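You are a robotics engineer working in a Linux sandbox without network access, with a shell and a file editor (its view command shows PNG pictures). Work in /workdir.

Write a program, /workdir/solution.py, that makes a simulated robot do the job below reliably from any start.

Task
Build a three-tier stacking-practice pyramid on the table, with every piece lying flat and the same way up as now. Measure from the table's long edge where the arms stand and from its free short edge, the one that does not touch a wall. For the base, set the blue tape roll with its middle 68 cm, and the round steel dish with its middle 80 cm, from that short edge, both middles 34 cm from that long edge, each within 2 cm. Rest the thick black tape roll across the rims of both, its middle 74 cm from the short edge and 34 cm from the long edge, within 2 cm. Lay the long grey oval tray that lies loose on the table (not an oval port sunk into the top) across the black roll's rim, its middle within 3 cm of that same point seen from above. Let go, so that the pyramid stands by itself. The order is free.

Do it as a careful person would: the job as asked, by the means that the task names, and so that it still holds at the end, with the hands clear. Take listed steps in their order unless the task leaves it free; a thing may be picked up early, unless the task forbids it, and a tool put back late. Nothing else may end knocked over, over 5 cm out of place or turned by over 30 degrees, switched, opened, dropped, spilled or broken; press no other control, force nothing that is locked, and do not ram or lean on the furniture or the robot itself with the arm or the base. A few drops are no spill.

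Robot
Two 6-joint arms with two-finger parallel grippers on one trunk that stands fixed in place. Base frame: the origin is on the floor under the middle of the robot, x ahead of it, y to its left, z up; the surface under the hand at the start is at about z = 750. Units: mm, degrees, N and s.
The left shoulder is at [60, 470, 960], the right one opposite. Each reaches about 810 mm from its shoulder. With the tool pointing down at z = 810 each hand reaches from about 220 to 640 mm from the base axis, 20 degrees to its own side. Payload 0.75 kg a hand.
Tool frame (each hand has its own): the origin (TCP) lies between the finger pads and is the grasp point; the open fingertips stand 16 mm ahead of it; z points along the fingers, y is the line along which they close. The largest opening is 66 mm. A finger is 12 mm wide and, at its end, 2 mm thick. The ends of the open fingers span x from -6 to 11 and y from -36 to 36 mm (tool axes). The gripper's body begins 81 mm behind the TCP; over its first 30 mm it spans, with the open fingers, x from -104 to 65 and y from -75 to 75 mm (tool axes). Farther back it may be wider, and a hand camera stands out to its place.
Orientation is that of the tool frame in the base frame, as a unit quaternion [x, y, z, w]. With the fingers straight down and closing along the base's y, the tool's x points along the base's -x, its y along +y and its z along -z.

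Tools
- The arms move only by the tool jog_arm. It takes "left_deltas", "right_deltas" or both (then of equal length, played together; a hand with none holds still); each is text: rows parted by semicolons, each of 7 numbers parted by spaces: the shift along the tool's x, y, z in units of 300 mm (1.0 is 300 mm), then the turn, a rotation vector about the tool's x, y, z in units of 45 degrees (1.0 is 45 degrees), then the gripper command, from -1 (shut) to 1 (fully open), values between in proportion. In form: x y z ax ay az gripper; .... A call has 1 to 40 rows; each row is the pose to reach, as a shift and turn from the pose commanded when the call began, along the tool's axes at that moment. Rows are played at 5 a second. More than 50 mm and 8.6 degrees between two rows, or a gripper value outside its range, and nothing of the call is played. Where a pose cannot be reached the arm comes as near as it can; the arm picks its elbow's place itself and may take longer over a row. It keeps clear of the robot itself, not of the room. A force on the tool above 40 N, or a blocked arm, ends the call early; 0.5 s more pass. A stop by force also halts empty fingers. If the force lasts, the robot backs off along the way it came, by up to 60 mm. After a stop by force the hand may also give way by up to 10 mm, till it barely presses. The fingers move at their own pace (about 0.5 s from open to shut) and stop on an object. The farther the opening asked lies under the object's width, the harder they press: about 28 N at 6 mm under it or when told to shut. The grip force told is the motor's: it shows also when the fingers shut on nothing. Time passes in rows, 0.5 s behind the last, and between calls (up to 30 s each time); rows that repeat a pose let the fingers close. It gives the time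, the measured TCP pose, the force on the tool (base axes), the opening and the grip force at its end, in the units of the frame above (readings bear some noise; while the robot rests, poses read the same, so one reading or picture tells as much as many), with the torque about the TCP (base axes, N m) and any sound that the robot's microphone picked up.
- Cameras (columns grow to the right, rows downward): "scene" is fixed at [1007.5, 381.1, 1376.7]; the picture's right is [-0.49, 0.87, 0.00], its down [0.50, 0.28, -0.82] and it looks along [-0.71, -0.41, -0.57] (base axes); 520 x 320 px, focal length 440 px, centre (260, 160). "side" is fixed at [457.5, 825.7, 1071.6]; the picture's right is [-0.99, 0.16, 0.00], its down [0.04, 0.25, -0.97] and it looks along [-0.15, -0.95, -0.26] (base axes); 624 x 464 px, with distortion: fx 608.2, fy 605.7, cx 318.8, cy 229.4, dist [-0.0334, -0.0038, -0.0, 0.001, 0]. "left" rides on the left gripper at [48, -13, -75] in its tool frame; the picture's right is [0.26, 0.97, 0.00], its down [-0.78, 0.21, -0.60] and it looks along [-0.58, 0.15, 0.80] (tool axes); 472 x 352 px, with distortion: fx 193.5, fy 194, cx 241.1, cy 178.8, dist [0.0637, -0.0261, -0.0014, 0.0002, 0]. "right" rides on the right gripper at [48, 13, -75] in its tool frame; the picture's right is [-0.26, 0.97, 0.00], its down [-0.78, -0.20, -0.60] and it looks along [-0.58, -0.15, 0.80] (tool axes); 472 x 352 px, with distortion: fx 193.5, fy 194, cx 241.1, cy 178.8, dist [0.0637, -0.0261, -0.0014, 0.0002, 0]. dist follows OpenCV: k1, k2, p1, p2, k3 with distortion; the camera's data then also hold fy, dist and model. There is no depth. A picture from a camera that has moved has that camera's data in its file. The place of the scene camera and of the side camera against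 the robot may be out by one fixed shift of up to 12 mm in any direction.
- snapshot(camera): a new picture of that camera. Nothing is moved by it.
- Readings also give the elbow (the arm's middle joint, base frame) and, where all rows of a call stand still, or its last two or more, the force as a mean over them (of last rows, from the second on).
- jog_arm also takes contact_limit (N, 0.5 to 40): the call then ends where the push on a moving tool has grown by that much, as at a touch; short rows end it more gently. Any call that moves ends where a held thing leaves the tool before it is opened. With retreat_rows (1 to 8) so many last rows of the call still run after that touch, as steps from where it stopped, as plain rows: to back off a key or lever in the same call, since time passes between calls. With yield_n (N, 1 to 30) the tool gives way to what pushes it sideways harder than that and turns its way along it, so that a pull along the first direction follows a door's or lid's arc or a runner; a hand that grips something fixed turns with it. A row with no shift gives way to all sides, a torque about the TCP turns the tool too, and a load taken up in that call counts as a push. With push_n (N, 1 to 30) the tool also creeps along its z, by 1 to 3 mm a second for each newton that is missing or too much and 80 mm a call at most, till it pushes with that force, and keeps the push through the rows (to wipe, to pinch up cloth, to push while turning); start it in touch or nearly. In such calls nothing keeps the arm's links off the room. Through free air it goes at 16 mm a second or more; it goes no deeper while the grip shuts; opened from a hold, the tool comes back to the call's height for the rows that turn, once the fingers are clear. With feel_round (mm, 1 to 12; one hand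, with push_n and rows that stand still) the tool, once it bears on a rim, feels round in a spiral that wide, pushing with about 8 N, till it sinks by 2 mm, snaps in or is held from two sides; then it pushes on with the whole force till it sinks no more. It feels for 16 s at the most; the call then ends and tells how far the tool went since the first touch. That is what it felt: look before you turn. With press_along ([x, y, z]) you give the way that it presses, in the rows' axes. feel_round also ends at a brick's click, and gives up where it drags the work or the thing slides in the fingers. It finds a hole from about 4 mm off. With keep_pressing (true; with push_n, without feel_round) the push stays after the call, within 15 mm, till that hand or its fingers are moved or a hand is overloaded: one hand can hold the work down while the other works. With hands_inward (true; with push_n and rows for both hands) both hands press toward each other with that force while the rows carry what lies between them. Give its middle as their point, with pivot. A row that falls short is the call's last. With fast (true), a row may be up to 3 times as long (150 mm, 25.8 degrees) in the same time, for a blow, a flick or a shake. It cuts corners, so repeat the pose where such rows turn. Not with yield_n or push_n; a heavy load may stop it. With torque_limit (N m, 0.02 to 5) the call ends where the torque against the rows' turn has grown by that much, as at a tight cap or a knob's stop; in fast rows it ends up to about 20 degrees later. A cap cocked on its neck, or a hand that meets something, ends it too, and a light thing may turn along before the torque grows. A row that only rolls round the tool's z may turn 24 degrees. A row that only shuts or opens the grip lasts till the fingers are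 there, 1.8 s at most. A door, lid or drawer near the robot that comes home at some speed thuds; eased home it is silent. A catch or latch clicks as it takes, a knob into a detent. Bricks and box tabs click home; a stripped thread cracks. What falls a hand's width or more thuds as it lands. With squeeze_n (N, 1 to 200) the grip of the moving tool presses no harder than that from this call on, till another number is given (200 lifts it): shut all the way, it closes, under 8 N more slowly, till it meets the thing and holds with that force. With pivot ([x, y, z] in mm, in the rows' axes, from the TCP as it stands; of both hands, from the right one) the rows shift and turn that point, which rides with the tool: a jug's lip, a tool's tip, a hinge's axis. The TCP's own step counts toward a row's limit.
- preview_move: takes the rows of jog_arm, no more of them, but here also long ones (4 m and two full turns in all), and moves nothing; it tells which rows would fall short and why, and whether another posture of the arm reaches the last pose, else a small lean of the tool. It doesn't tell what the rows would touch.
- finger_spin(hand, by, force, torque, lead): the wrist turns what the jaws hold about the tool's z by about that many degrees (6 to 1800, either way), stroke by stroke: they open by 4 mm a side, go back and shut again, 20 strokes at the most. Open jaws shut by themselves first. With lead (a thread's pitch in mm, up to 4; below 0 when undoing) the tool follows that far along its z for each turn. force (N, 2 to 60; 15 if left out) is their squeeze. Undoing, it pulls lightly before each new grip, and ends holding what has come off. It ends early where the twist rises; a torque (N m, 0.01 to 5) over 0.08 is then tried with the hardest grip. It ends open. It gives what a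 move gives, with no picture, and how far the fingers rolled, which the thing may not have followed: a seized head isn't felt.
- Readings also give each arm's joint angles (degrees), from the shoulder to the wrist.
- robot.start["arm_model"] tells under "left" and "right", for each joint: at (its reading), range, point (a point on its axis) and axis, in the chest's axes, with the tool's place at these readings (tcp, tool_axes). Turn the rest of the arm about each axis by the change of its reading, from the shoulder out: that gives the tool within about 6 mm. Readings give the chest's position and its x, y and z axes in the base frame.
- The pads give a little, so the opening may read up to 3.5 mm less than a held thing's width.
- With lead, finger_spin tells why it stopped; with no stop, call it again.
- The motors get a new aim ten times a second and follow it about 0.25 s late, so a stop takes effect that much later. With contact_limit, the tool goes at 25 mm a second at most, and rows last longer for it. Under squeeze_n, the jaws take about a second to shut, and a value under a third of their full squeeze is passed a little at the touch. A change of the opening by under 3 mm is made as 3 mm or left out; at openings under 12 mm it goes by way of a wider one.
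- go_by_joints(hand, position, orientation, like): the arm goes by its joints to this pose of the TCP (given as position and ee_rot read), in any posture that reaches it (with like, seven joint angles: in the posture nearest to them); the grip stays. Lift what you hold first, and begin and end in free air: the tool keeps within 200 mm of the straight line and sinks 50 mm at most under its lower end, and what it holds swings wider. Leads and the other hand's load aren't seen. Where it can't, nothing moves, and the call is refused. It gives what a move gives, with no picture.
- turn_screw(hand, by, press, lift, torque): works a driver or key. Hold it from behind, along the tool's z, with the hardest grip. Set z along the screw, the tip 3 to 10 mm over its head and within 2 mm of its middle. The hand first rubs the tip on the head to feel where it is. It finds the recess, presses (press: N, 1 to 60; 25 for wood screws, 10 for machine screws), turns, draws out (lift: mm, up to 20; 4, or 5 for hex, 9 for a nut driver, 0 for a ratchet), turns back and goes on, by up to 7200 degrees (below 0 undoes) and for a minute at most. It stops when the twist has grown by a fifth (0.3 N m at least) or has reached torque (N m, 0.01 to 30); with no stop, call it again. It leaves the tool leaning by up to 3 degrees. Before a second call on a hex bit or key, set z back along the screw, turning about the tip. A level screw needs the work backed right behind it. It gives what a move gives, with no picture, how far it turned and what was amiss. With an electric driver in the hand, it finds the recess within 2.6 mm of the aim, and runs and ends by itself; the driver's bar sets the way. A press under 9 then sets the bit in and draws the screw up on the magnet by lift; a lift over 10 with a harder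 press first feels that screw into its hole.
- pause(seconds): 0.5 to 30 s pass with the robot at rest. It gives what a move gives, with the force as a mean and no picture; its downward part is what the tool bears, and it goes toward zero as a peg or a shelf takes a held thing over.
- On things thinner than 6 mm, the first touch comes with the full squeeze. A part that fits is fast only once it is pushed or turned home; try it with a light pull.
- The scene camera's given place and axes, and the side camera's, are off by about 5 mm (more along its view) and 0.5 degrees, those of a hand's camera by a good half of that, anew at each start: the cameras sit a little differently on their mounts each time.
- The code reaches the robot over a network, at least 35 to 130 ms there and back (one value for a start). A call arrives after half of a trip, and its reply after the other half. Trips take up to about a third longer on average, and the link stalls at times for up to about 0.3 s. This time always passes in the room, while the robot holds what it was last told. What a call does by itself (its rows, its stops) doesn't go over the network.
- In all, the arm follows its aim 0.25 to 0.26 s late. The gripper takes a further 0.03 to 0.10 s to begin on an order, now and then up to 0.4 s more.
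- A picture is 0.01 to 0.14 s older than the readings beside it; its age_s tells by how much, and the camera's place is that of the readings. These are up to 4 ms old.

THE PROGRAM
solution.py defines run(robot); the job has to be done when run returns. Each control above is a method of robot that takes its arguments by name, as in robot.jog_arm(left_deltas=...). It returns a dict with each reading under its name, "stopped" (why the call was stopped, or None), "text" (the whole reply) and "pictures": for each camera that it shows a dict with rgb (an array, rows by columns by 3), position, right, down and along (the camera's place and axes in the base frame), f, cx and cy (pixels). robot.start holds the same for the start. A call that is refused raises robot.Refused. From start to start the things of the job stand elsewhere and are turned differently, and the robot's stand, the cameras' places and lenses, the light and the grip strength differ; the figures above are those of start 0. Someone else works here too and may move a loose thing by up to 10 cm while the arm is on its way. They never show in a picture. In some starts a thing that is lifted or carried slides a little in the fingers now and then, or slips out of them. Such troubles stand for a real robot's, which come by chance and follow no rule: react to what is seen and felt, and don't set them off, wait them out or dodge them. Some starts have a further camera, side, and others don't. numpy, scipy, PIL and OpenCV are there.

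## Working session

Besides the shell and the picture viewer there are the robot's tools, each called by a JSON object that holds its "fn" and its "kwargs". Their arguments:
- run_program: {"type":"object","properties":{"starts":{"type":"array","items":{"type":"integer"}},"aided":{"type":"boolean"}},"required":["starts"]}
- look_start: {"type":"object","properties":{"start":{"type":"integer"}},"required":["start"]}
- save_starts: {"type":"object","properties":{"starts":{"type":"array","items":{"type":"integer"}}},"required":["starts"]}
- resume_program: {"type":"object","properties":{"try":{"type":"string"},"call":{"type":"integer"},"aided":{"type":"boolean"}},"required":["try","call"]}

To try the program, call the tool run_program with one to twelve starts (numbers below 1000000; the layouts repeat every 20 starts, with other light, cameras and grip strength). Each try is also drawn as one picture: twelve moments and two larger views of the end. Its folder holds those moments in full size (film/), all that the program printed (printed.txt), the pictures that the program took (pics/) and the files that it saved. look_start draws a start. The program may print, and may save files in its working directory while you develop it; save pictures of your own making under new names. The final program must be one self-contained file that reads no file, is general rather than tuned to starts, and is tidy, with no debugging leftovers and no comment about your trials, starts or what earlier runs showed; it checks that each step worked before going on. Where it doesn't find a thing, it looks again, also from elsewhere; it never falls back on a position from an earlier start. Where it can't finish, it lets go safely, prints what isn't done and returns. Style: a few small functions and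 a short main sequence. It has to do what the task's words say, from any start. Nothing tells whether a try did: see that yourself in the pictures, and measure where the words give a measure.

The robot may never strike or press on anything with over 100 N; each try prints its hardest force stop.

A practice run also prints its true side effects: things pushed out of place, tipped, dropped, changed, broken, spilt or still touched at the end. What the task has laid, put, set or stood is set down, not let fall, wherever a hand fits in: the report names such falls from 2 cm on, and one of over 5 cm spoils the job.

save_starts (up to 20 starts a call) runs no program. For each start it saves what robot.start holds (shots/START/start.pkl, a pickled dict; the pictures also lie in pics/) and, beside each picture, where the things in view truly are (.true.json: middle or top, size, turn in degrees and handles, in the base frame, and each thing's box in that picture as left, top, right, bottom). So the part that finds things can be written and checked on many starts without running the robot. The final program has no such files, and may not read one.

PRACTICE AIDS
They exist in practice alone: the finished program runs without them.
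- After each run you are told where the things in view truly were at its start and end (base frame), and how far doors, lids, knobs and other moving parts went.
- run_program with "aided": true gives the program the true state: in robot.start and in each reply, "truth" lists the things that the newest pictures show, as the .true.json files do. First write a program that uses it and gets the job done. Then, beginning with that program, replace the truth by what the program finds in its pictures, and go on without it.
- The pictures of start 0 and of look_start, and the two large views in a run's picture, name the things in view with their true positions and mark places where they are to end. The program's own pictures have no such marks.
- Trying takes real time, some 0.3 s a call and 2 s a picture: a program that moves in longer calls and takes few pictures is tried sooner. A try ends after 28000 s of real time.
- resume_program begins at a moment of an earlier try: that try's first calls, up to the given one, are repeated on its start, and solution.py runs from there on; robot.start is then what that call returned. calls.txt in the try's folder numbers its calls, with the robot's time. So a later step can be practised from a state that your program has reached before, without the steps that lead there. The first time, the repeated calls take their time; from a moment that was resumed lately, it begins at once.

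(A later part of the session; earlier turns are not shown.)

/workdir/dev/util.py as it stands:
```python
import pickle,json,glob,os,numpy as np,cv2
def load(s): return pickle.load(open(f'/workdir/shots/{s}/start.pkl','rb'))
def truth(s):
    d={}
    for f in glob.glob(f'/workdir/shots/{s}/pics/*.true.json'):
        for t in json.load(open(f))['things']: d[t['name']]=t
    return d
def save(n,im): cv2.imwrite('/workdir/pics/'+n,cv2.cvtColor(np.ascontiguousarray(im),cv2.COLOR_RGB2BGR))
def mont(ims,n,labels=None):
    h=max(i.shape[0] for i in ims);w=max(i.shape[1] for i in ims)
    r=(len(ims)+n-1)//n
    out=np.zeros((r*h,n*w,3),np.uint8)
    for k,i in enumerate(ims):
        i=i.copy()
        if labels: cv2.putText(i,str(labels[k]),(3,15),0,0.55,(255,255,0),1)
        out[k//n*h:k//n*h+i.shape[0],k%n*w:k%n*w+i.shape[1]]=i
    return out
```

View /workdir/pics/scenes0.png

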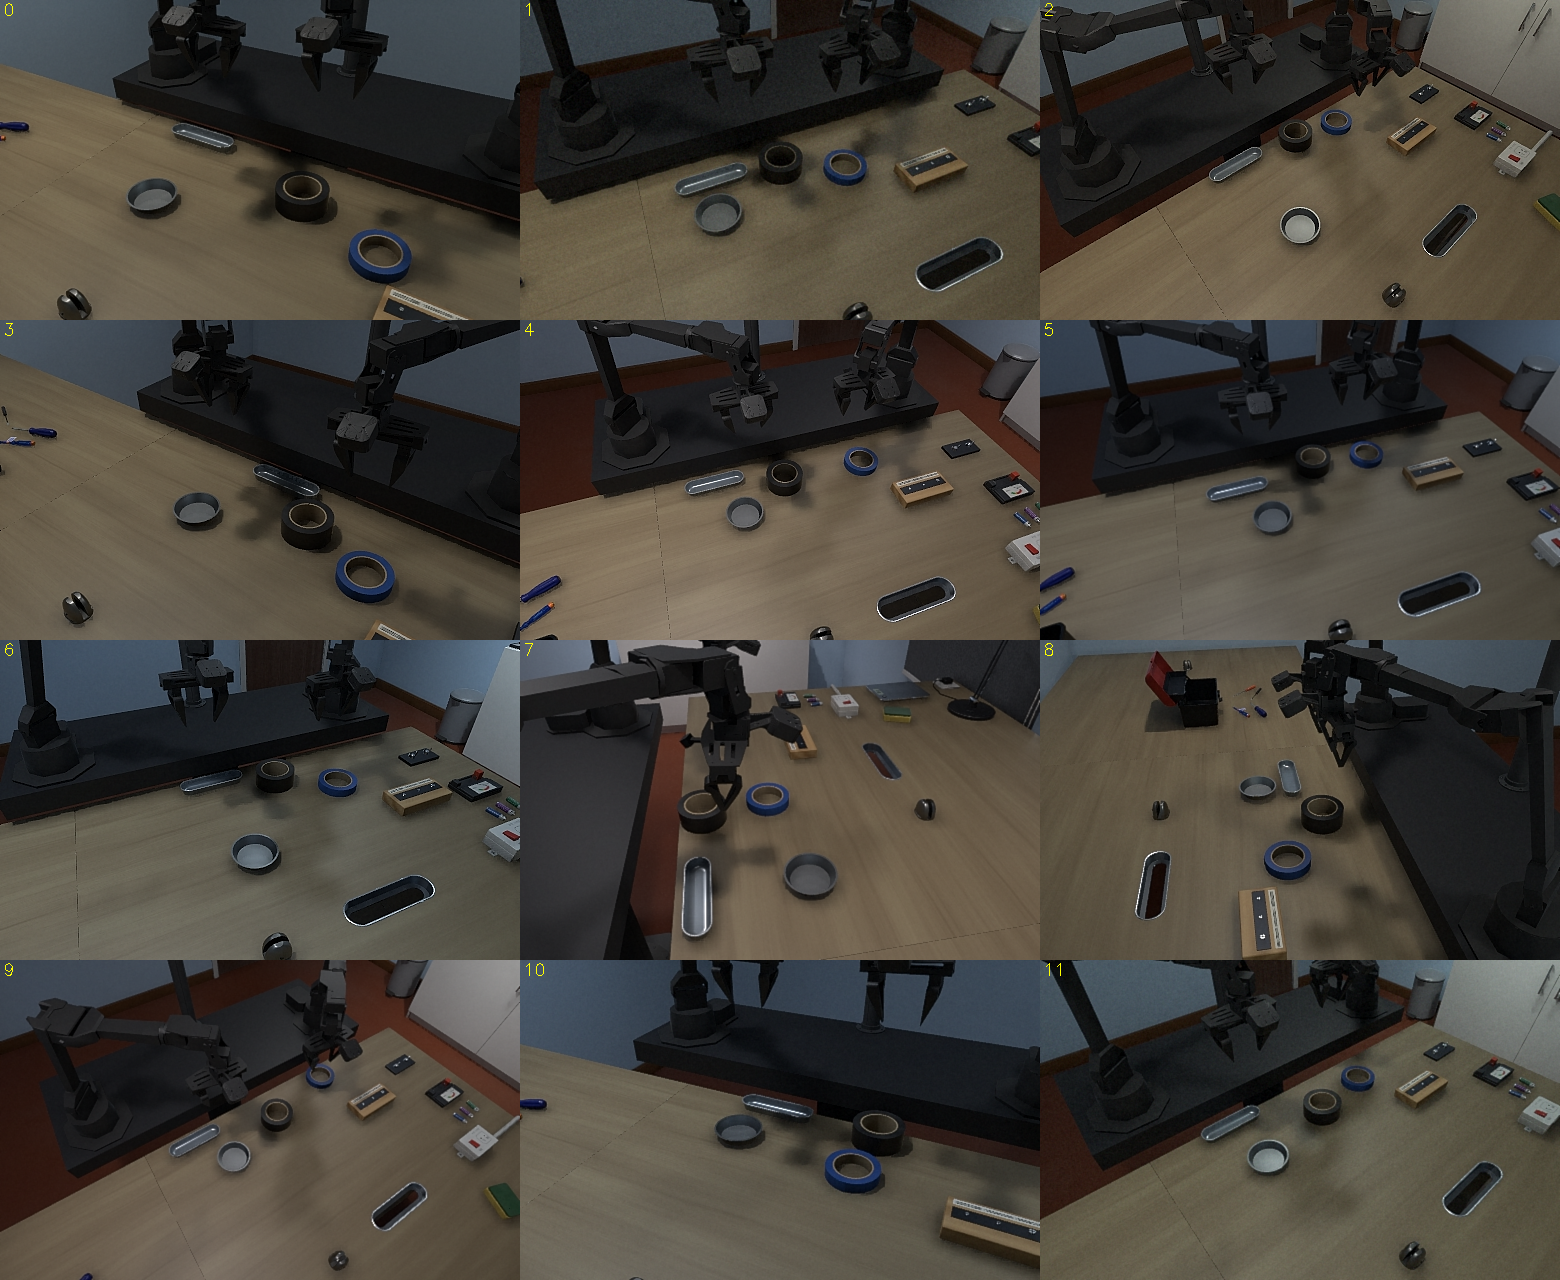

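View /workdir/pics/scenes1.png

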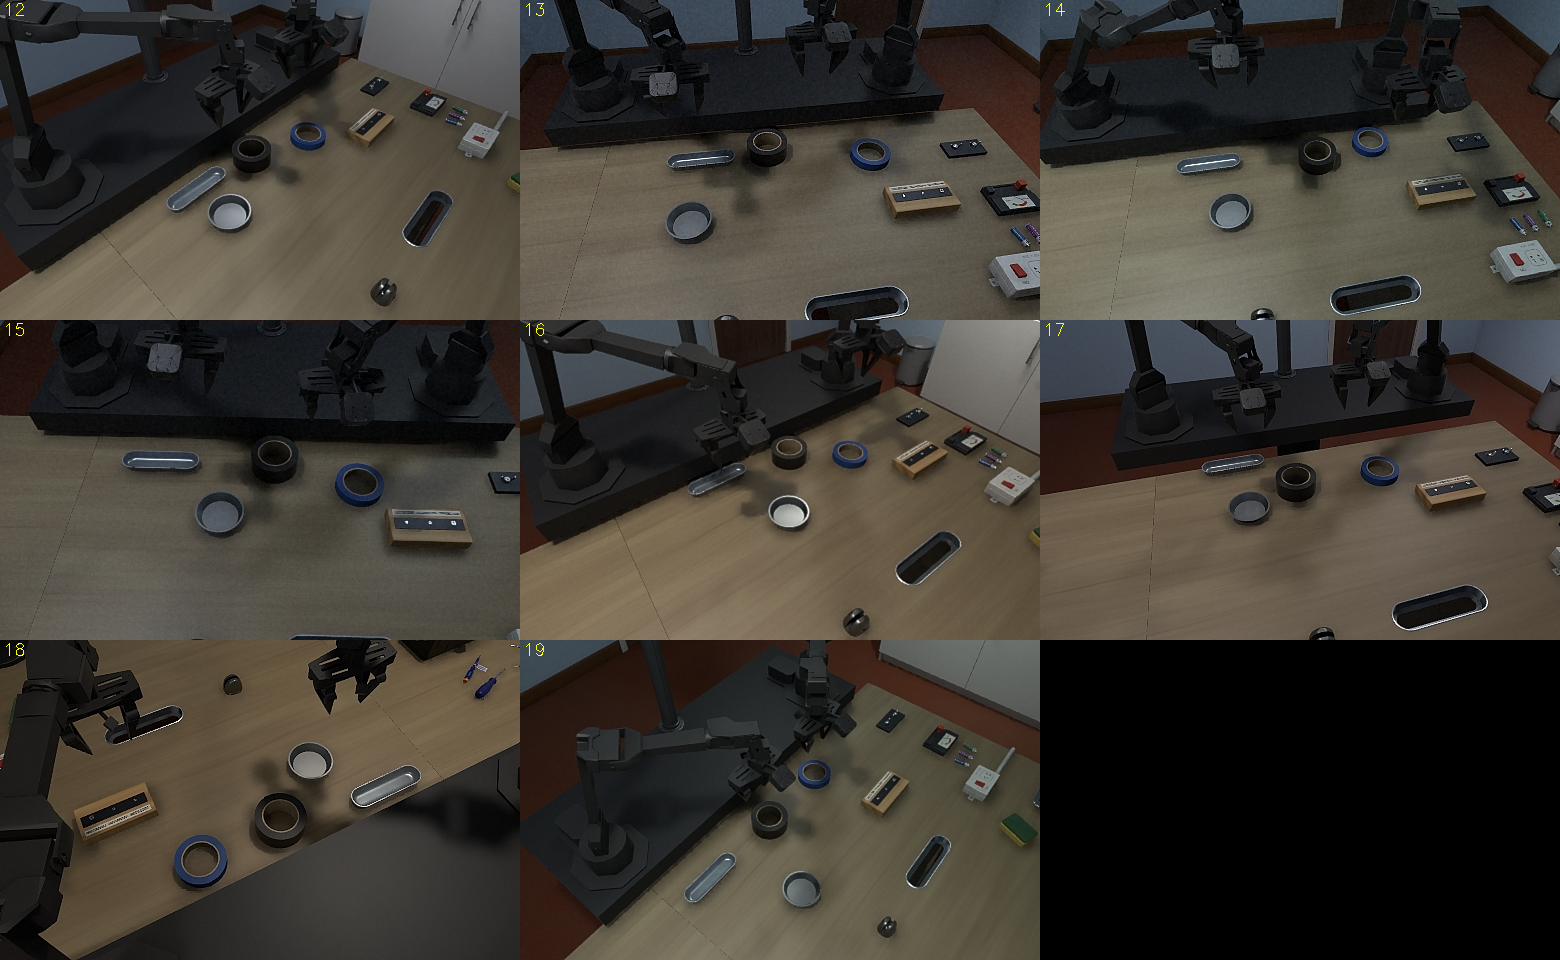

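```bash
cd /workdir/dev; python3 -c "
from util import *
save('sides.png',mont([cv2.resize(load(s)['pictures']['side']['rgb'],(416,310),interpolation=cv2.INTER_AREA) for s in range(20)],4,range(20)))
save('lefts.png',mont([load(s)['pictures']['left']['rgb'] for s in range(12)],4,range(20)))
for s in range(20):
    S=load(s);p=S['pictures']
    print(s,p['side']['position'],p['side']['along'],p['side']['f'],p['side']['rgb'].shape,'|',p['left']['f'],p['left']['rgb'].shape,p['left'].get('dist'),p['right']['f'], p['scene'].get('dist'),p['scene']['rgb'].shape,S['arm_model']['left']['point'][1],S['left_ee_rot'])
"
```

```text
0 [ 457.5  825.7 1071.6] [-0.1541 -0.9538 -0.2578] 608.2 (464, 624, 3) | 193.5 (352, 472, 3) [ 0.0637 -0.0261 -0.0014  0.0002  0.    ] 193.5 None (320, 520, 3) [60.0, 470.0, 0.0] [0.0, 1.0, 0.004, -0.004]
1 [ 835.3  530.9 1173.9] [-0.5966 -0.6918 -0.4067] 608.2 (464, 624, 3) | 193.5 (352, 472, 3) [ 0.0637 -0.0261 -0.0014  0.0002  0.    ] 193.5 None (320, 520, 3) [60.0, 470.0, 0.0] [0.001, 1.0, 0.005, -0.004]
2 [1126.3 -874.1 1188. ] [-0.6306  0.7222 -0.2842] 608.2 (464, 624, 3) | 193.5 (352, 472, 3) [ 0.0637 -0.0261 -0.0014  0.0002  0.    ] 193.5 None (320, 520, 3) [60.0, 470.0, 0.0] [0.001, 1.0, 0.003, -0.004]
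3 [ 316.5 -752.8 1087.4] [ 0.1713  0.9533 -0.2486] 608.2 (464, 624, 3) | 193.5 (352, 472, 3) [ 0.0637 -0.0261 -0.0014  0.0002  0.    ] 193.5 None (320, 520, 3) [60.0, 470.0, 0.0] [0.001, 1.0, 0.003, -0.005]
4 [ 162.5 -836.5 1197.5] [ 0.2327  0.8852 -0.4028] 589.0 (464, 624, 3) | 193.5 (352, 472, 3) [ 0.0637 -0.0261 -0.0014  0.0002  0.    ] 193.5 None (320, 520, 3) [60.0, 470.0, 0.0] [0.001, 1.0, 0.005, -0.005]
5 [1146.5  257.5 1064.2] [-0.9218 -0.3085 -0.2347] 608.2 (464, 624, 3) | 193.5 (352, 472, 3) [ 0.0637 -0.0261 -0.0014  0.0002  0.    ] 193.5 None (320, 520, 3) [60.0, 470.0, 0.0] [0.001, 1.0, 0.005, -0.004]
6 [1189.4  267.2 1161.1] [-0.8937 -0.2995 -0.3339] 608.2 (464, 624, 3) | 193.5 (352, 472, 3) [ 0.0637 -0.0261 -0.0014  0.0002  0.    ] 193.5 None (320, 520, 3) [60.0, 470.0, 0.0] [0.001, 1.0, 0.004, -0.004]
7 [1008.4  560.4 1234.6] [-0.5781 -0.6637 -0.4748] 608.2 (464, 624, 3) | 193.5 (352, 472, 3) [ 0.0637 -0.0261 -0.0014  0.0002  0.    ] 193.5 None (320, 520, 3) [60.0, 470.0, 0.0] [0.0, 1.0, 0.004, -0.003]
8 [ 415.  -793.7 1166.4] [ 0.0572  0.9186 -0.3911] 580.4 (464, 624, 3) | 193.5 (352, 472, 3) [ 0.0637 -0.0261 -0.0014  0.0002  0.    ] 193.5 None (320, 520, 3) [60.0, 470.0, 0.0] [0.0, 1.0, 0.004, -0.004]
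9 [ 302.3  857.6 1260.2] [ 0.1182 -0.864  -0.4895] 579.5 (464, 624, 3) | 193.5 (352, 472, 3) [ 0.0637 -0.0261 -0.0014  0.0002  0.    ] 193.5 None (320, 520, 3) [60.0, 470.0, 0.0] [0.001, 1.0, 0.004, -0.004]
10 [  749.5 -1054.2  1200.4] [-0.2624  0.9228 -0.2821] 608.2 (464, 624, 3) | 193.5 (352, 472, 3) [ 0.0637 -0.0261 -0.0014  0.0002  0.    ] 193.5 None (320, 520, 3) [60.0, 470.0, 0.0] [0.0, 1.0, 0.004, -0.003]
11 [1020.2  514.  1172.1] [-0.7053 -0.623  -0.3383] 537.9 (464, 624, 3) | 193.5 (352, 472, 3) [ 0.0637 -0.0261 -0.0014  0.0002  0.    ] 193.5 None (320, 520, 3) [60.0, 470.0, 0.0] [0.0, 1.0, 0.006, -0.003]
12 [1140.4  -62.8 1235.5] [-0.8727  0.035  -0.4871] 567.7 (464, 624, 3) | 193.5 (352, 472, 3) [ 0.0637 -0.0261 -0.0014  0.0002  0.    ] 193.5 None (320, 520, 3) [60.0, 470.0, 0.0] [0.001, 1.0, 0.005, -0.004]
13 [ 753.2  752.8 1238.7] [-0.4761 -0.7701 -0.4247] 547.2 (464, 624, 3) | 193.5 (352, 472, 3) [ 0.0637 -0.0261 -0.0014  0.0002  0.    ] 193.5 None (320, 520, 3) [60.0, 470.0, 0.0] [0.0, 1.0, 0.005, -0.003]
14 [ 550.8  898.8 1067.9] [-0.3295 -0.9161 -0.2286] 570.3 (464, 624, 3) | 193.5 (352, 472, 3) [ 0.0637 -0.0261 -0.0014  0.0002  0.    ] 193.5 None (320, 520, 3) [60.0, 470.0, 0.0] [0.001, 1.0, 0.002, -0.005]
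15 [ 448.5 -848.9 1130.2] [-0.0528  0.9421 -0.3312] 608.2 (464, 624, 3) | 193.5 (352, 472, 3) [ 0.0637 -0.0261 -0.0014  0.0002  0.    ] 193.5 None (320, 520, 3) [60.0, 470.0, 0.0] [0.0, 1.0, 0.005, -0.004]
16 [1015.8  474.6 1241.2] [-0.7215 -0.5465 -0.4251] 608.2 (464, 624, 3) | 193.5 (352, 472, 3) [ 0.0637 -0.0261 -0.0014  0.0002  0.    ] 193.5 None (320, 520, 3) [60.0, 470.0, 0.0] [0.001, 1.0, 0.005, -0.004]
17 [ 984.   507.7 1215.1] [-0.6623 -0.6304 -0.4049] 554.7 (464, 624, 3) | 193.5 (352, 472, 3) [ 0.0637 -0.0261 -0.0014  0.0002  0.    ] 193.5 None (320, 520, 3) [60.0, 470.0, 0.0] [0.0, 1.0, 0.006, -0.003]
18 [1136.6  -37.7 1033.9] [-0.9704  0.0997 -0.2199] 597.4 (464, 624, 3) | 193.5 (352, 472, 3) [ 0.0637 -0.0261 -0.0014  0.0002  0.    ] 193.5 None (320, 520, 3) [60.0, 470.0, 0.0] [0.001, 1.0, 0.003, -0.005]
19 [ 881.9  599.7 1145.8] [-0.626  -0.707  -0.3291] 537.8 (464, 624, 3) | 193.5 (352, 472, 3) [ 0.0637 -0.0261 -0.0014  0.0002  0.    ] 193.5 None (320, 520, 3) [60.0, 470.0, 0.0] [0.001, 1.0, 0.006, -0.004]
```

View /workdir/pics/sides.png

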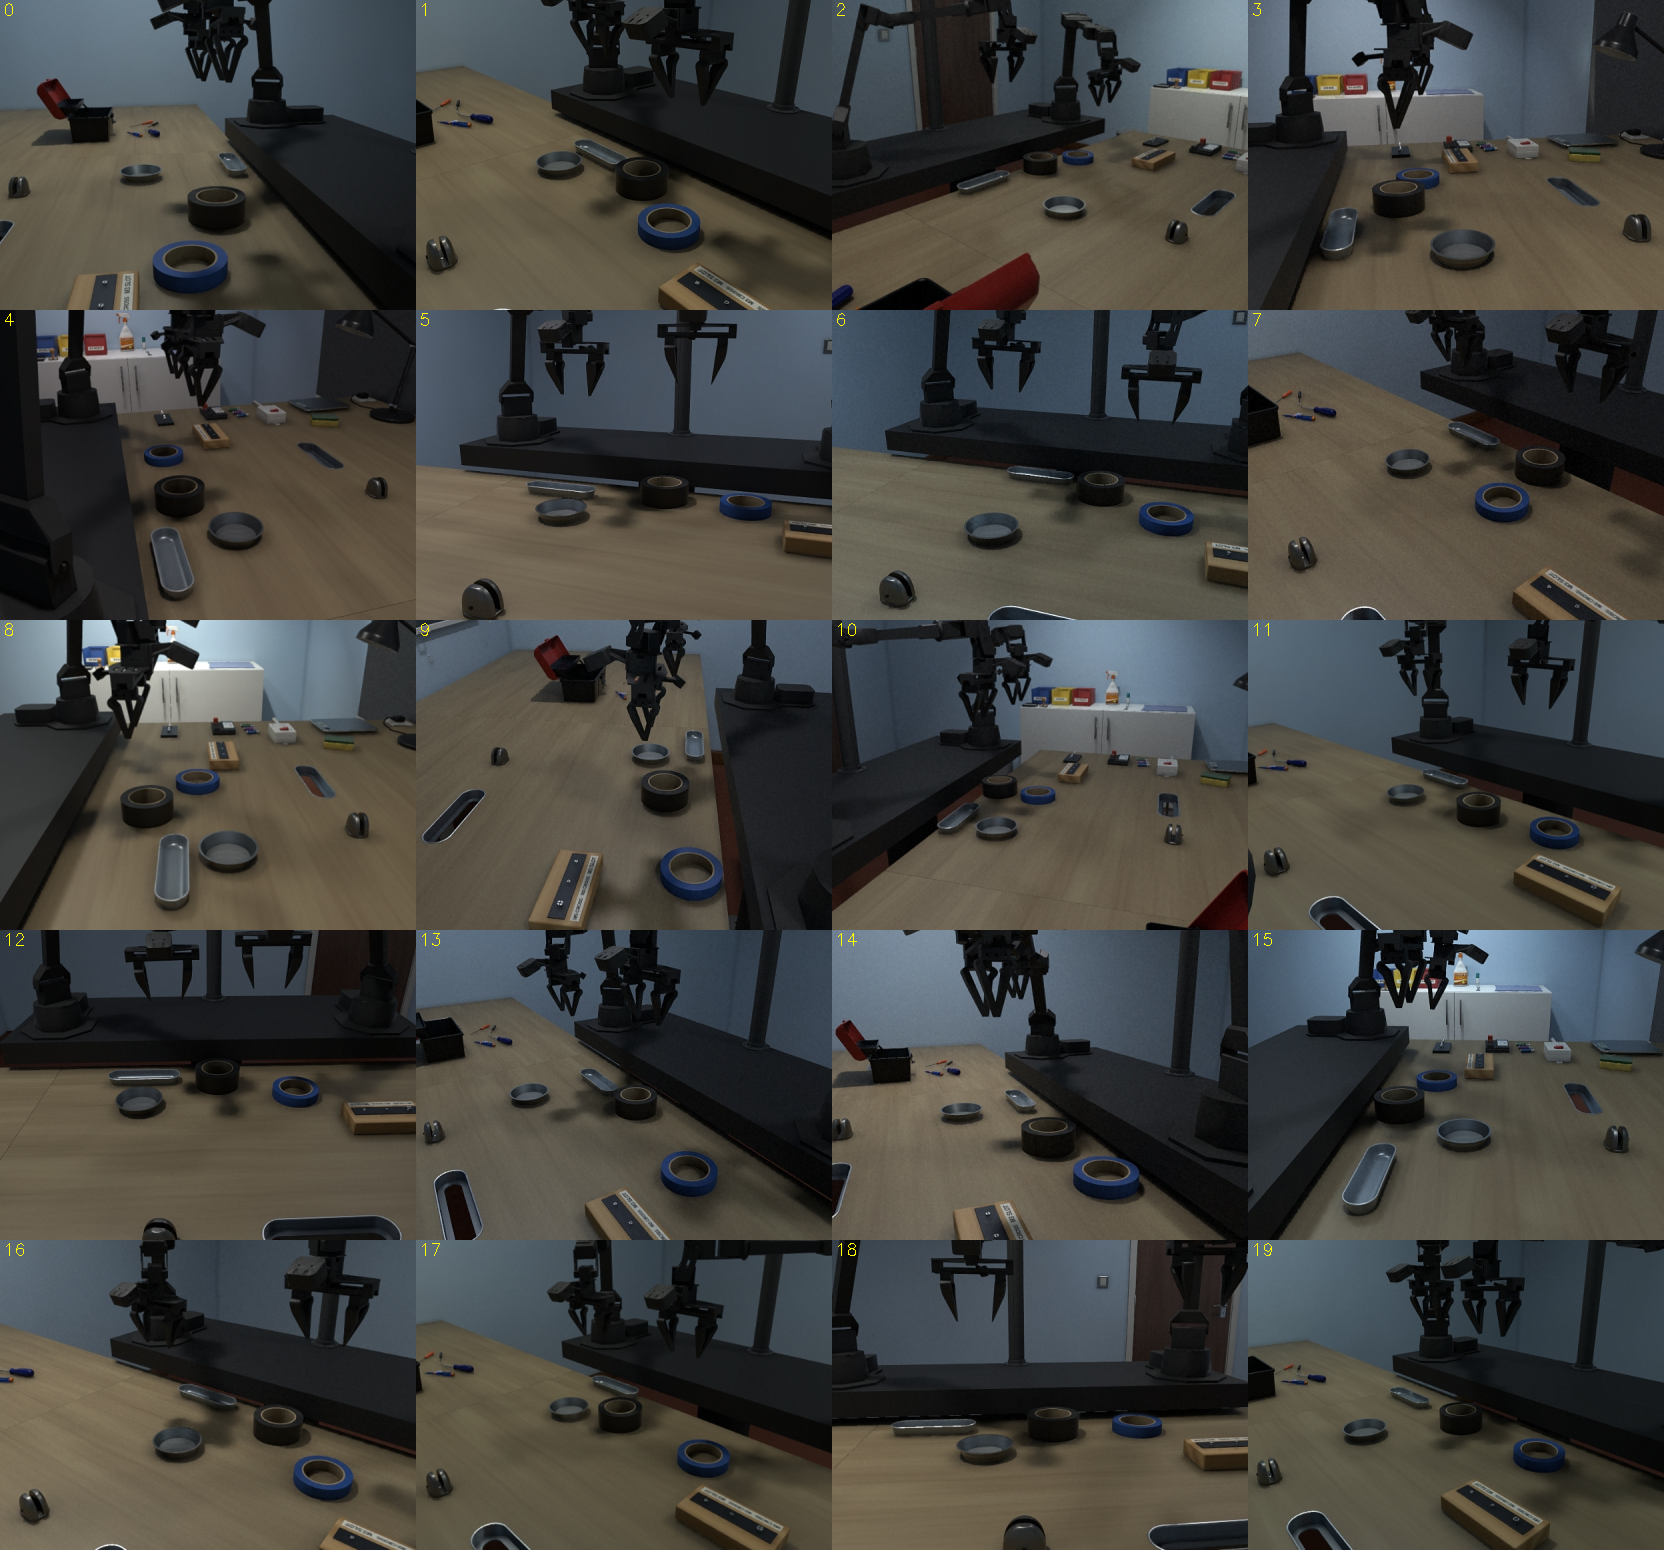

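View /workdir/pics/lefts.png

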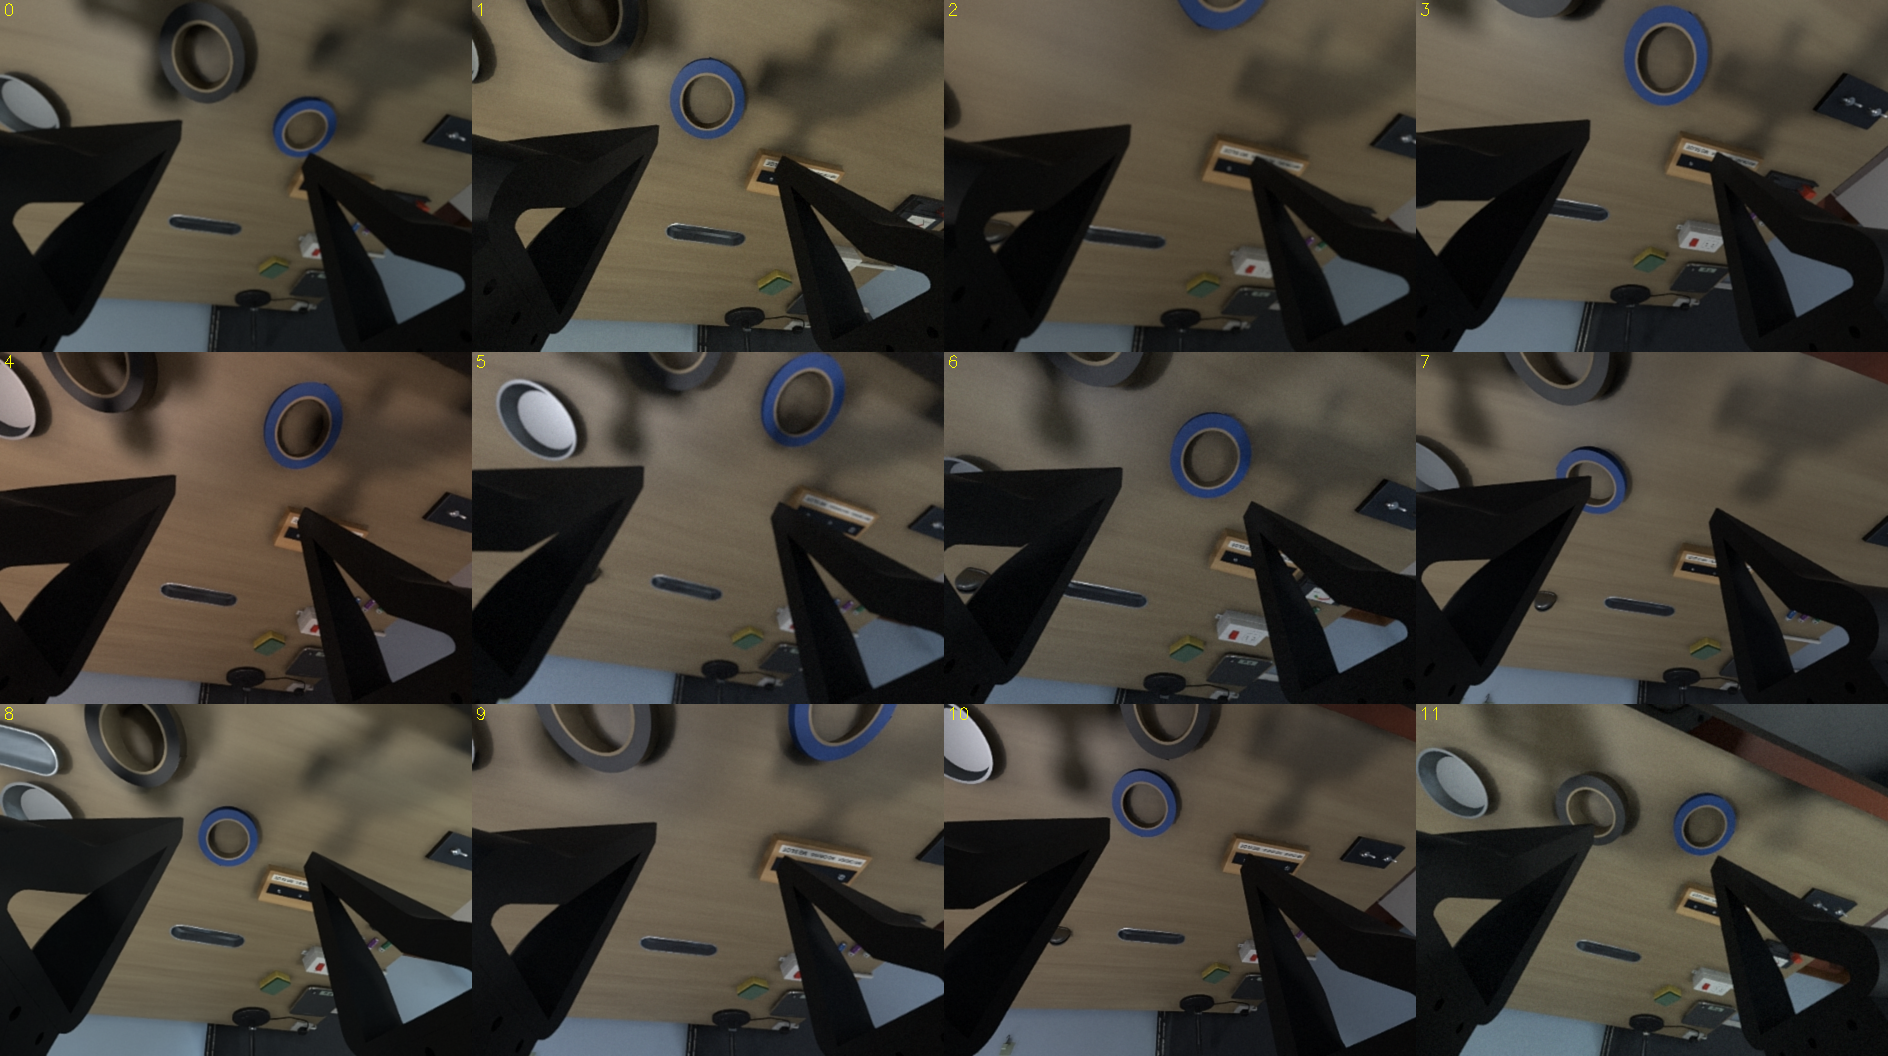

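```bash
cd /workdir; cat > dev/probe_base.py <<'E'
import numpy as np, pickle, time
from scipy.spatial.transform import Rotation as Rot
LOG=[]
def tool(yaw,lean=0,roll=0):
    return (Rot.from_euler('z',yaw,degrees=True)*Rot.from_euler('y',180-lean,degrees=True)*Rot.from_euler('x',roll,degrees=True))
class P:
    def __init__(s,robot):
        s.r=robot;s.last=robot.start;s.grip={'left':1,'right':1}
        LOG.append(('start',robot.start))
    def pose(s,h): return np.array(s.last[h+'_position']),Rot.from_quat(s.last[h+'_ee_rot'])
    def move(s,h,p,R,grip=None,step=30,**kw):
        p0,R0=s.pose(h)
        d=R0.inv().apply(np.array(p)-p0);w=(R0.inv()*R).as_rotvec(degrees=True)
        n=int(max(1,np.ceil(np.linalg.norm(d)/step),np.ceil(np.linalg.norm(w)/7)))
        if grip is not None:s.grip[h]=grip
        rows=';'.join(' '.join('%.5f'%v for v in [*(d*k/n/300),*(w*k/n/45),s.grip[h]]) for k in list(range(1,n+1))+[n])
        t=time.time()
        s.last=s.r.jog_arm(**{h+'_deltas':rows},**kw)
        p1,R1=s.pose(h)
        print(h,'to',np.round(p),'err',np.round(p1-p,1),np.round((R1*R.inv()).as_rotvec(degrees=True),1),'F',s.last[h+'_wrist_force'],'open',s.last[h+'_opening'],s.last['stopped'],list(s.last.get('pictures',{})),'t',s.last['time'],'real %.1f'%(time.time()-t))
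        LOG.append(('move',h,p,R.as_quat(),s.last))
        return s.last
    def snap(s,c):
        r=s.r.snapshot(camera=c); LOG.append(('snap',c,r,s.last)); return r
def dump():
    pickle.dump(LOG,open('log.pkl','wb'))
E
cat dev/probe_base.py > solution.py; cat >> solution.py <<'E'
def run(robot):
    import os
    print(os.getcwd())
    p=P(robot)
    T={t['name']:t for t in robot.start['truth']} if isinstance(robot.start['truth'],list) else robot.start['truth']
    print(robot.start['truth'])
    r=p.move('left',[400,230,950],tool(0))
    print(r['text'])
    r=p.snap('left'); print(r.keys(), r['text'])
    p.move('left',[400,230,950],tool(0))
    p.move('left',[400,230,950],tool(0))
    p.move('left',[420,290,860],tool(0))
    p.move('left',[350,92,880],tool(0))
    p.move('left',[350,200,1000],tool(0))
    p.move('right',[490,-198,850],tool(0))
    p.move('right',[260,-246,860],tool(0))
    p.move('right',[230,-246,860],tool(90))
    dump()
E
```

```text
(no output)
```

{"fn": "run_program", "kwargs": {"starts": [0], "aided": true}}

```text
start 0: the program ran to its end; ended at 18 s after 10 calls; force stops 0; side effects: none; picture: runs/002_start0/film.png
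truly, at the start (base frame, mm): masking tape middle [402.0, 287.0, 762.0], turned -90.0 degrees; left table side top [550.0, 10.0, 750.0], turned -90.0 degrees; steel parts dish middle [479.0, -198.0, 762.0], turned -14.0 degrees; duct tape middle [328.0, 92.0, 774.0], turned 47.0 degrees; left cable port cover middle [227.0, -246.0, 761.0], turned -90.0 degrees; slotted screw middle [520.0, 356.0, 787.0], turned to 1080.0 degrees (shut 0.0, open 1080.0); small cross-head screw middle [520.0, 406.0, 787.0], turned to 1080.0 degrees (shut 0.0, open 1080.0); screw practice block middle [520.0, 406.0, 767.0], turned -90.0 degrees
truly, at the end (base frame, mm): masking tape middle [402.0, 287.0, 762.0], turned -90.0 degrees; left table side top [550.0, 10.0, 750.0], turned -90.0 degrees; steel parts dish middle [479.0, -198.0, 762.0], turned -14.0 degrees; duct tape middle [328.0, 92.0, 774.0], turned 47.0 degrees; left cable port cover middle [227.0, -246.0, 761.0], turned -90.0 degrees; slotted screw middle [520.0, 356.0, 787.0], turned to 1080.0 degrees (shut 0.0, open 1080.0); small cross-head screw middle [520.0, 406.0, 787.0], turned to 1080.0 degrees (shut 0.0, open 1080.0); screw practice block middle [520.0, 406.0, 767.0], turned -90.0 degrees
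truly, parts that move: slotted screw turns from 0 (shut) to 1080 (open) degrees: 1080 at the start, 1080 to 1080 on the way, 1080 at the end; small cross-head screw turns from 0 (shut) to 1080 (open) degrees: 1080 at the start, 1080 to 1080 on the way, 1080 at the end; test box switch turns from -9 (shut) to 9 (open) degrees: -9 at the start, -9 to -9 on the way, -9 at the end; battery tester slider slides from 0 (shut) to 16 (open) mm: -0 at the start, -0 to -0 on the way, -0 at the end
, 'centre': [227.0, -246.0, 761.0], 'size': [189.0, 54.0, 23.0], 'yaw': -90.0, 'tilt': 0, 'foot_top_z': [750.0, 773.0]}, {'name': 'slotted screw', 'centre': [520.0, 356.0, 787.0], 'moves': 'turns', 'axis': [0.0, 0.0, 1.0], 'pivot': [520.0, 356.0, 785.0], 'now': 1080.0, 'shut_open': [0.0, 1080.0]}, {'name': 'small cross-head screw', 'centre': [520.0, 406.0, 787.0], 'moves': 'turns', 'axis': [0.0, 0.0, 1.0], 'pivot': [520.0, 406.0, 785.0], 'now': 1080.0, 'shut_open': [0.0, 1080.0]}, {'name': 'screw practice block', 'centre': [520.0, 406.0, 767.0], 'size': [170.0, 85.0, 34.0], 'yaw': -90.0, 'tilt': 0, 'foot_top_z': [750.0, 784.0]}]
left to [400 230 950] err [ 1.3 -1.8  7.2] [-0.5 -0.3 -0.1] F [0.9, -2.4, 5.5] open 66.1 None [] t 1.8 real 2.4
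time: 1.8
left_position: [401.3, 228.2, 957.2]
left_ee_rot: [0.001, 1.0, -0.004, 0.003]
left_wrist_force: [0.9, -2.4, 5.5]
left_wrist_torque: [0.27, 0.32, -0.01]
left_opening: 66.1
left_gripper_force: 0.0
left_joint angles: [35.2, 13.4, 0.0, 92.3, 0.2, 73.8, 35.0]
left_elbow: [163.8, 396.9, 1238.0]
right_position: [329.4, -129.8, 1025.5]
right_ee_rot: [-0.001, 1.0, -0.005, -0.004]
right_wrist_force: [-2.0, -2.3, -2.8]
right_wrist_torque: [0.23, -0.3, -0.01]
right_opening: 66.1
right_gripper_force: 0.0
right_joint angles: [51.6, 15.3, 0.0, 76.2, 0.0, 89.2, 51.5]
right_elbow: [145.0, -363.1, 1234.0]
left joints allow a turn about the tool's z of: [210.0, -140.0]
chest position: [0.2, -0.0, 959.9]
chest axes: [[1.0, 0.0, 0.0], [0.0, 1.0, 0.0], [0.0, 0.0, 1.0]]
dict_keys(['stopped', 'text', 'taken', 'truth', 'pictures']) taken
left to [400 230 950] err [-0.1 -0.2  0.4] [-0.3 -0.2 -0.1] F [-0.8, -0.9, 4.3] open 66.1 None [] t 2.8 real 1.1
left to [400 230 950] err [-0.6  0.3 -0.9] [-0.2  0.  -0. ] F [0.7, -1.3, 5.0] open 66.1 None [] t 3.7 real 1.2
left to [420 290 860] err [ 0.  -0.3  0.7] [0.2 0.  0.1] F [2.1, -2.5, 6.0] open 66.1 None [] t 5.3 real 2.1
left to [350  92 880] err [ 1.6  4.7 -5.7] [0.7 0.1 0.2] F [-10.3, 13.1, 0.3] open 66.1 None [] t 7.6 real 1.8
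left to [ 350  200 1000] err [-0.3 -3.1 -9.6] [ 0.7  1.  -0.3] F [11.1, -13.3, 1.3] open 66.1 None [] t 9.6 real 1.8
right to [ 490 -198  850] err [-3.4 -0.9  3.2] [0.1 0.5 0.1] F [-16.8, -10.6, 1.5] open 66.1 None [] t 12.1 real 1.7
right to [ 260 -246  860] err [ 5.2  0.2 -6.7] [-0.5  0.1 -0.2] F [10.2, 9.8, -3.6] open 66.1 None [] t 14.5 real 2.1
right to [ 230 -246  860] err [-0.8  1.5 -0.9] [-0.  -0.5 -0.3] F [10.1, 10.7, -3.7] open 66.1 None [] t 17.8 real 2.4
```

```bash
cd /workdir; ls -R runs/002_start0 | head -40; cat runs/002_start0/calls.txt | cut -c1-300; head -c 600 runs/002_start0/printed.txt
```

```text
runs/002_start0:
calls.txt
film
film.png
log.pkl
pics
printed.txt
solution.py

runs/002_start0/film:
00_0s.png
01_0s.png
02_5s.png
03_5s.png
04_5s.png
05_12s.png
06_12s.png
07_18s.png
08_18s.png
09_18s.png
10_18s.png
11_18s.png

runs/002_start0/pics:
000_left.json
000_left.png
000_right.json
000_right.png
000_scene.json
000_scene.png
000_side.json
000_side.png
002_left.json
002_left.png
1 1.8 s jog_arm
2 1.8 s snapshot
3 2.8 s jog_arm
4 3.7 s jog_arm
5 5.3 s jog_arm
6 7.6 s jog_arm
7 9.6 s jog_arm
8 12.1 s jog_arm
9 14.5 s jog_arm
10 17.8 s jog_arm
/workdir/runs/002_start0
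[{'name': 'masking tape', 'centre': [402.0, 287.0, 762.0], 'size': [112.0, 112.0, 25.0], 'yaw': -90.0, 'tilt': 0, 'foot_top_z': [750.0, 775.0]}, {'name': 'left table side', 'top': [550.0, 10.0, 750.0], 'size': [400.0, 260.0], 'yaw': -90.0}, {'name': 'steel parts dish', 'centre': [479.0, -198.0, 762.0], 'size': [105.0, 102.0, 24.0], 'yaw': -14.0, 'tilt': 0, 'foot_top_z': [750.0, 774.0]}, {'name': 'duct tape', 'centre': [328.0, 92.0, 774.0], 'size': [115.0, 115.0, 48.0], 'yaw': 47.0, 'tilt': 0, 'foot_top_z': [750.0, 798.0]}, {'name': 'left cable port cover', 'centre': [2
```

View /workdir/runs/002_start0/film.png

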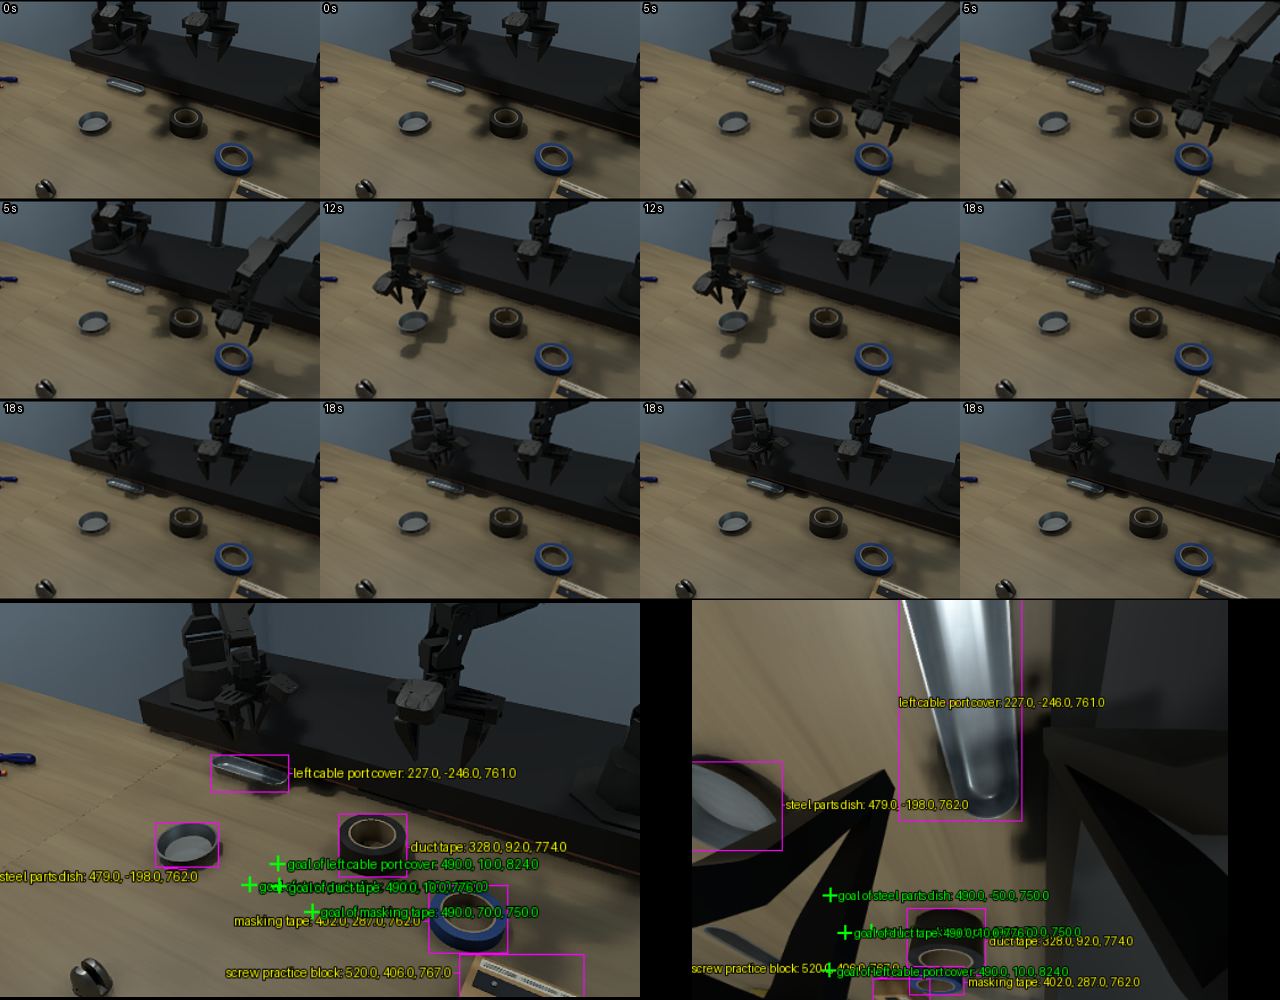

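```bash
cd /workdir; cat dev/probe_base.py > solution.py; cat >> solution.py <<'E'
def run(robot):
    p=P(robot)
    T={t['name']:t for t in robot.start['truth']}
    b=np.array(T['masking tape']['centre']);k=np.array(T['duct tape']['centre']);d=np.array(T['steel parts dish']['centre']);t=np.array(T['left cable port cover']['centre'])
    def go(h,pos,R,n=1):
        for i in range(n): p.move(h,pos,R,step=45)
        p.snap(h)
    p.move('right',[300,-350,1030],tool(0),step=45)
    p.snap('scene')
    go('left',[300,150,1080],tool(0))
    go('left',[250,100,1080],tool(0,-15))
    go('left',[300,50,1050],tool(-60,-10))
    go('left',[380,50,1000],tool(-90,0))
    go('left',[450,50,950],tool(-45,20))
    go('left',[480,60,900],tool(-45,25))
    go('left',[k[0]-30,k[1],900],tool(0))
    go('left',[k[0]-30,k[1],860],tool(0))
    go('left',[k[0],k[1]+60,860],tool(-60,20))
    go('left',[b[0]-30,b[1],900],tool(0))
    go('left',[b[0]-30,b[1],850],tool(0))
    go('left',[b[0],b[1]+40,850],tool(-90))
    go('left',[b[0],b[1]+40,950],tool(-130))
    go('left',[350,400,1080],tool(-90))
    go('left',[350,400,1080],tool(0,-10))
    go('left',[350,400,1080],tool(60,-10))
    go('left',[330,560,1050],tool(90,0))
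    go('left',[300,660,950],tool(90,0))
    go('left',[260,700,900],tool(130,0))
    go('left',[330,560,1050],tool(0,0))
    p.move('left',[300,350,1050],tool(0),step=45)
    go('right',[300,-150,1080],tool(0))
    go('right',[250,-100,1080],tool(0,-15))
    go('right',[300,-50,1050],tool(60,-10))
    go('right',[380,-50,1000],tool(90,0))
    go('right',[450,-50,950],tool(45,20))
    go('right',[480,-60,900],tool(45,25))
    go('right',[d[0]-50,d[1],900],tool(0))
    go('right',[d[0]-50,d[1],840],tool(0))
    go('right',[d[0]-60,d[1]-60,830],tool(45,25))
    go('right',[t[0],t[1]-60,950],tool(90))
    go('right',[t[0],t[1]-40,860],tool(90))
    go('right',[t[0]+60,t[1],950],tool(160))
    go('right',[t[0]+20,t[1],950],tool(0,-20))
    go('right',[350,-300,1080],tool(90))
    dump()
E
```

```text
(no output)
```

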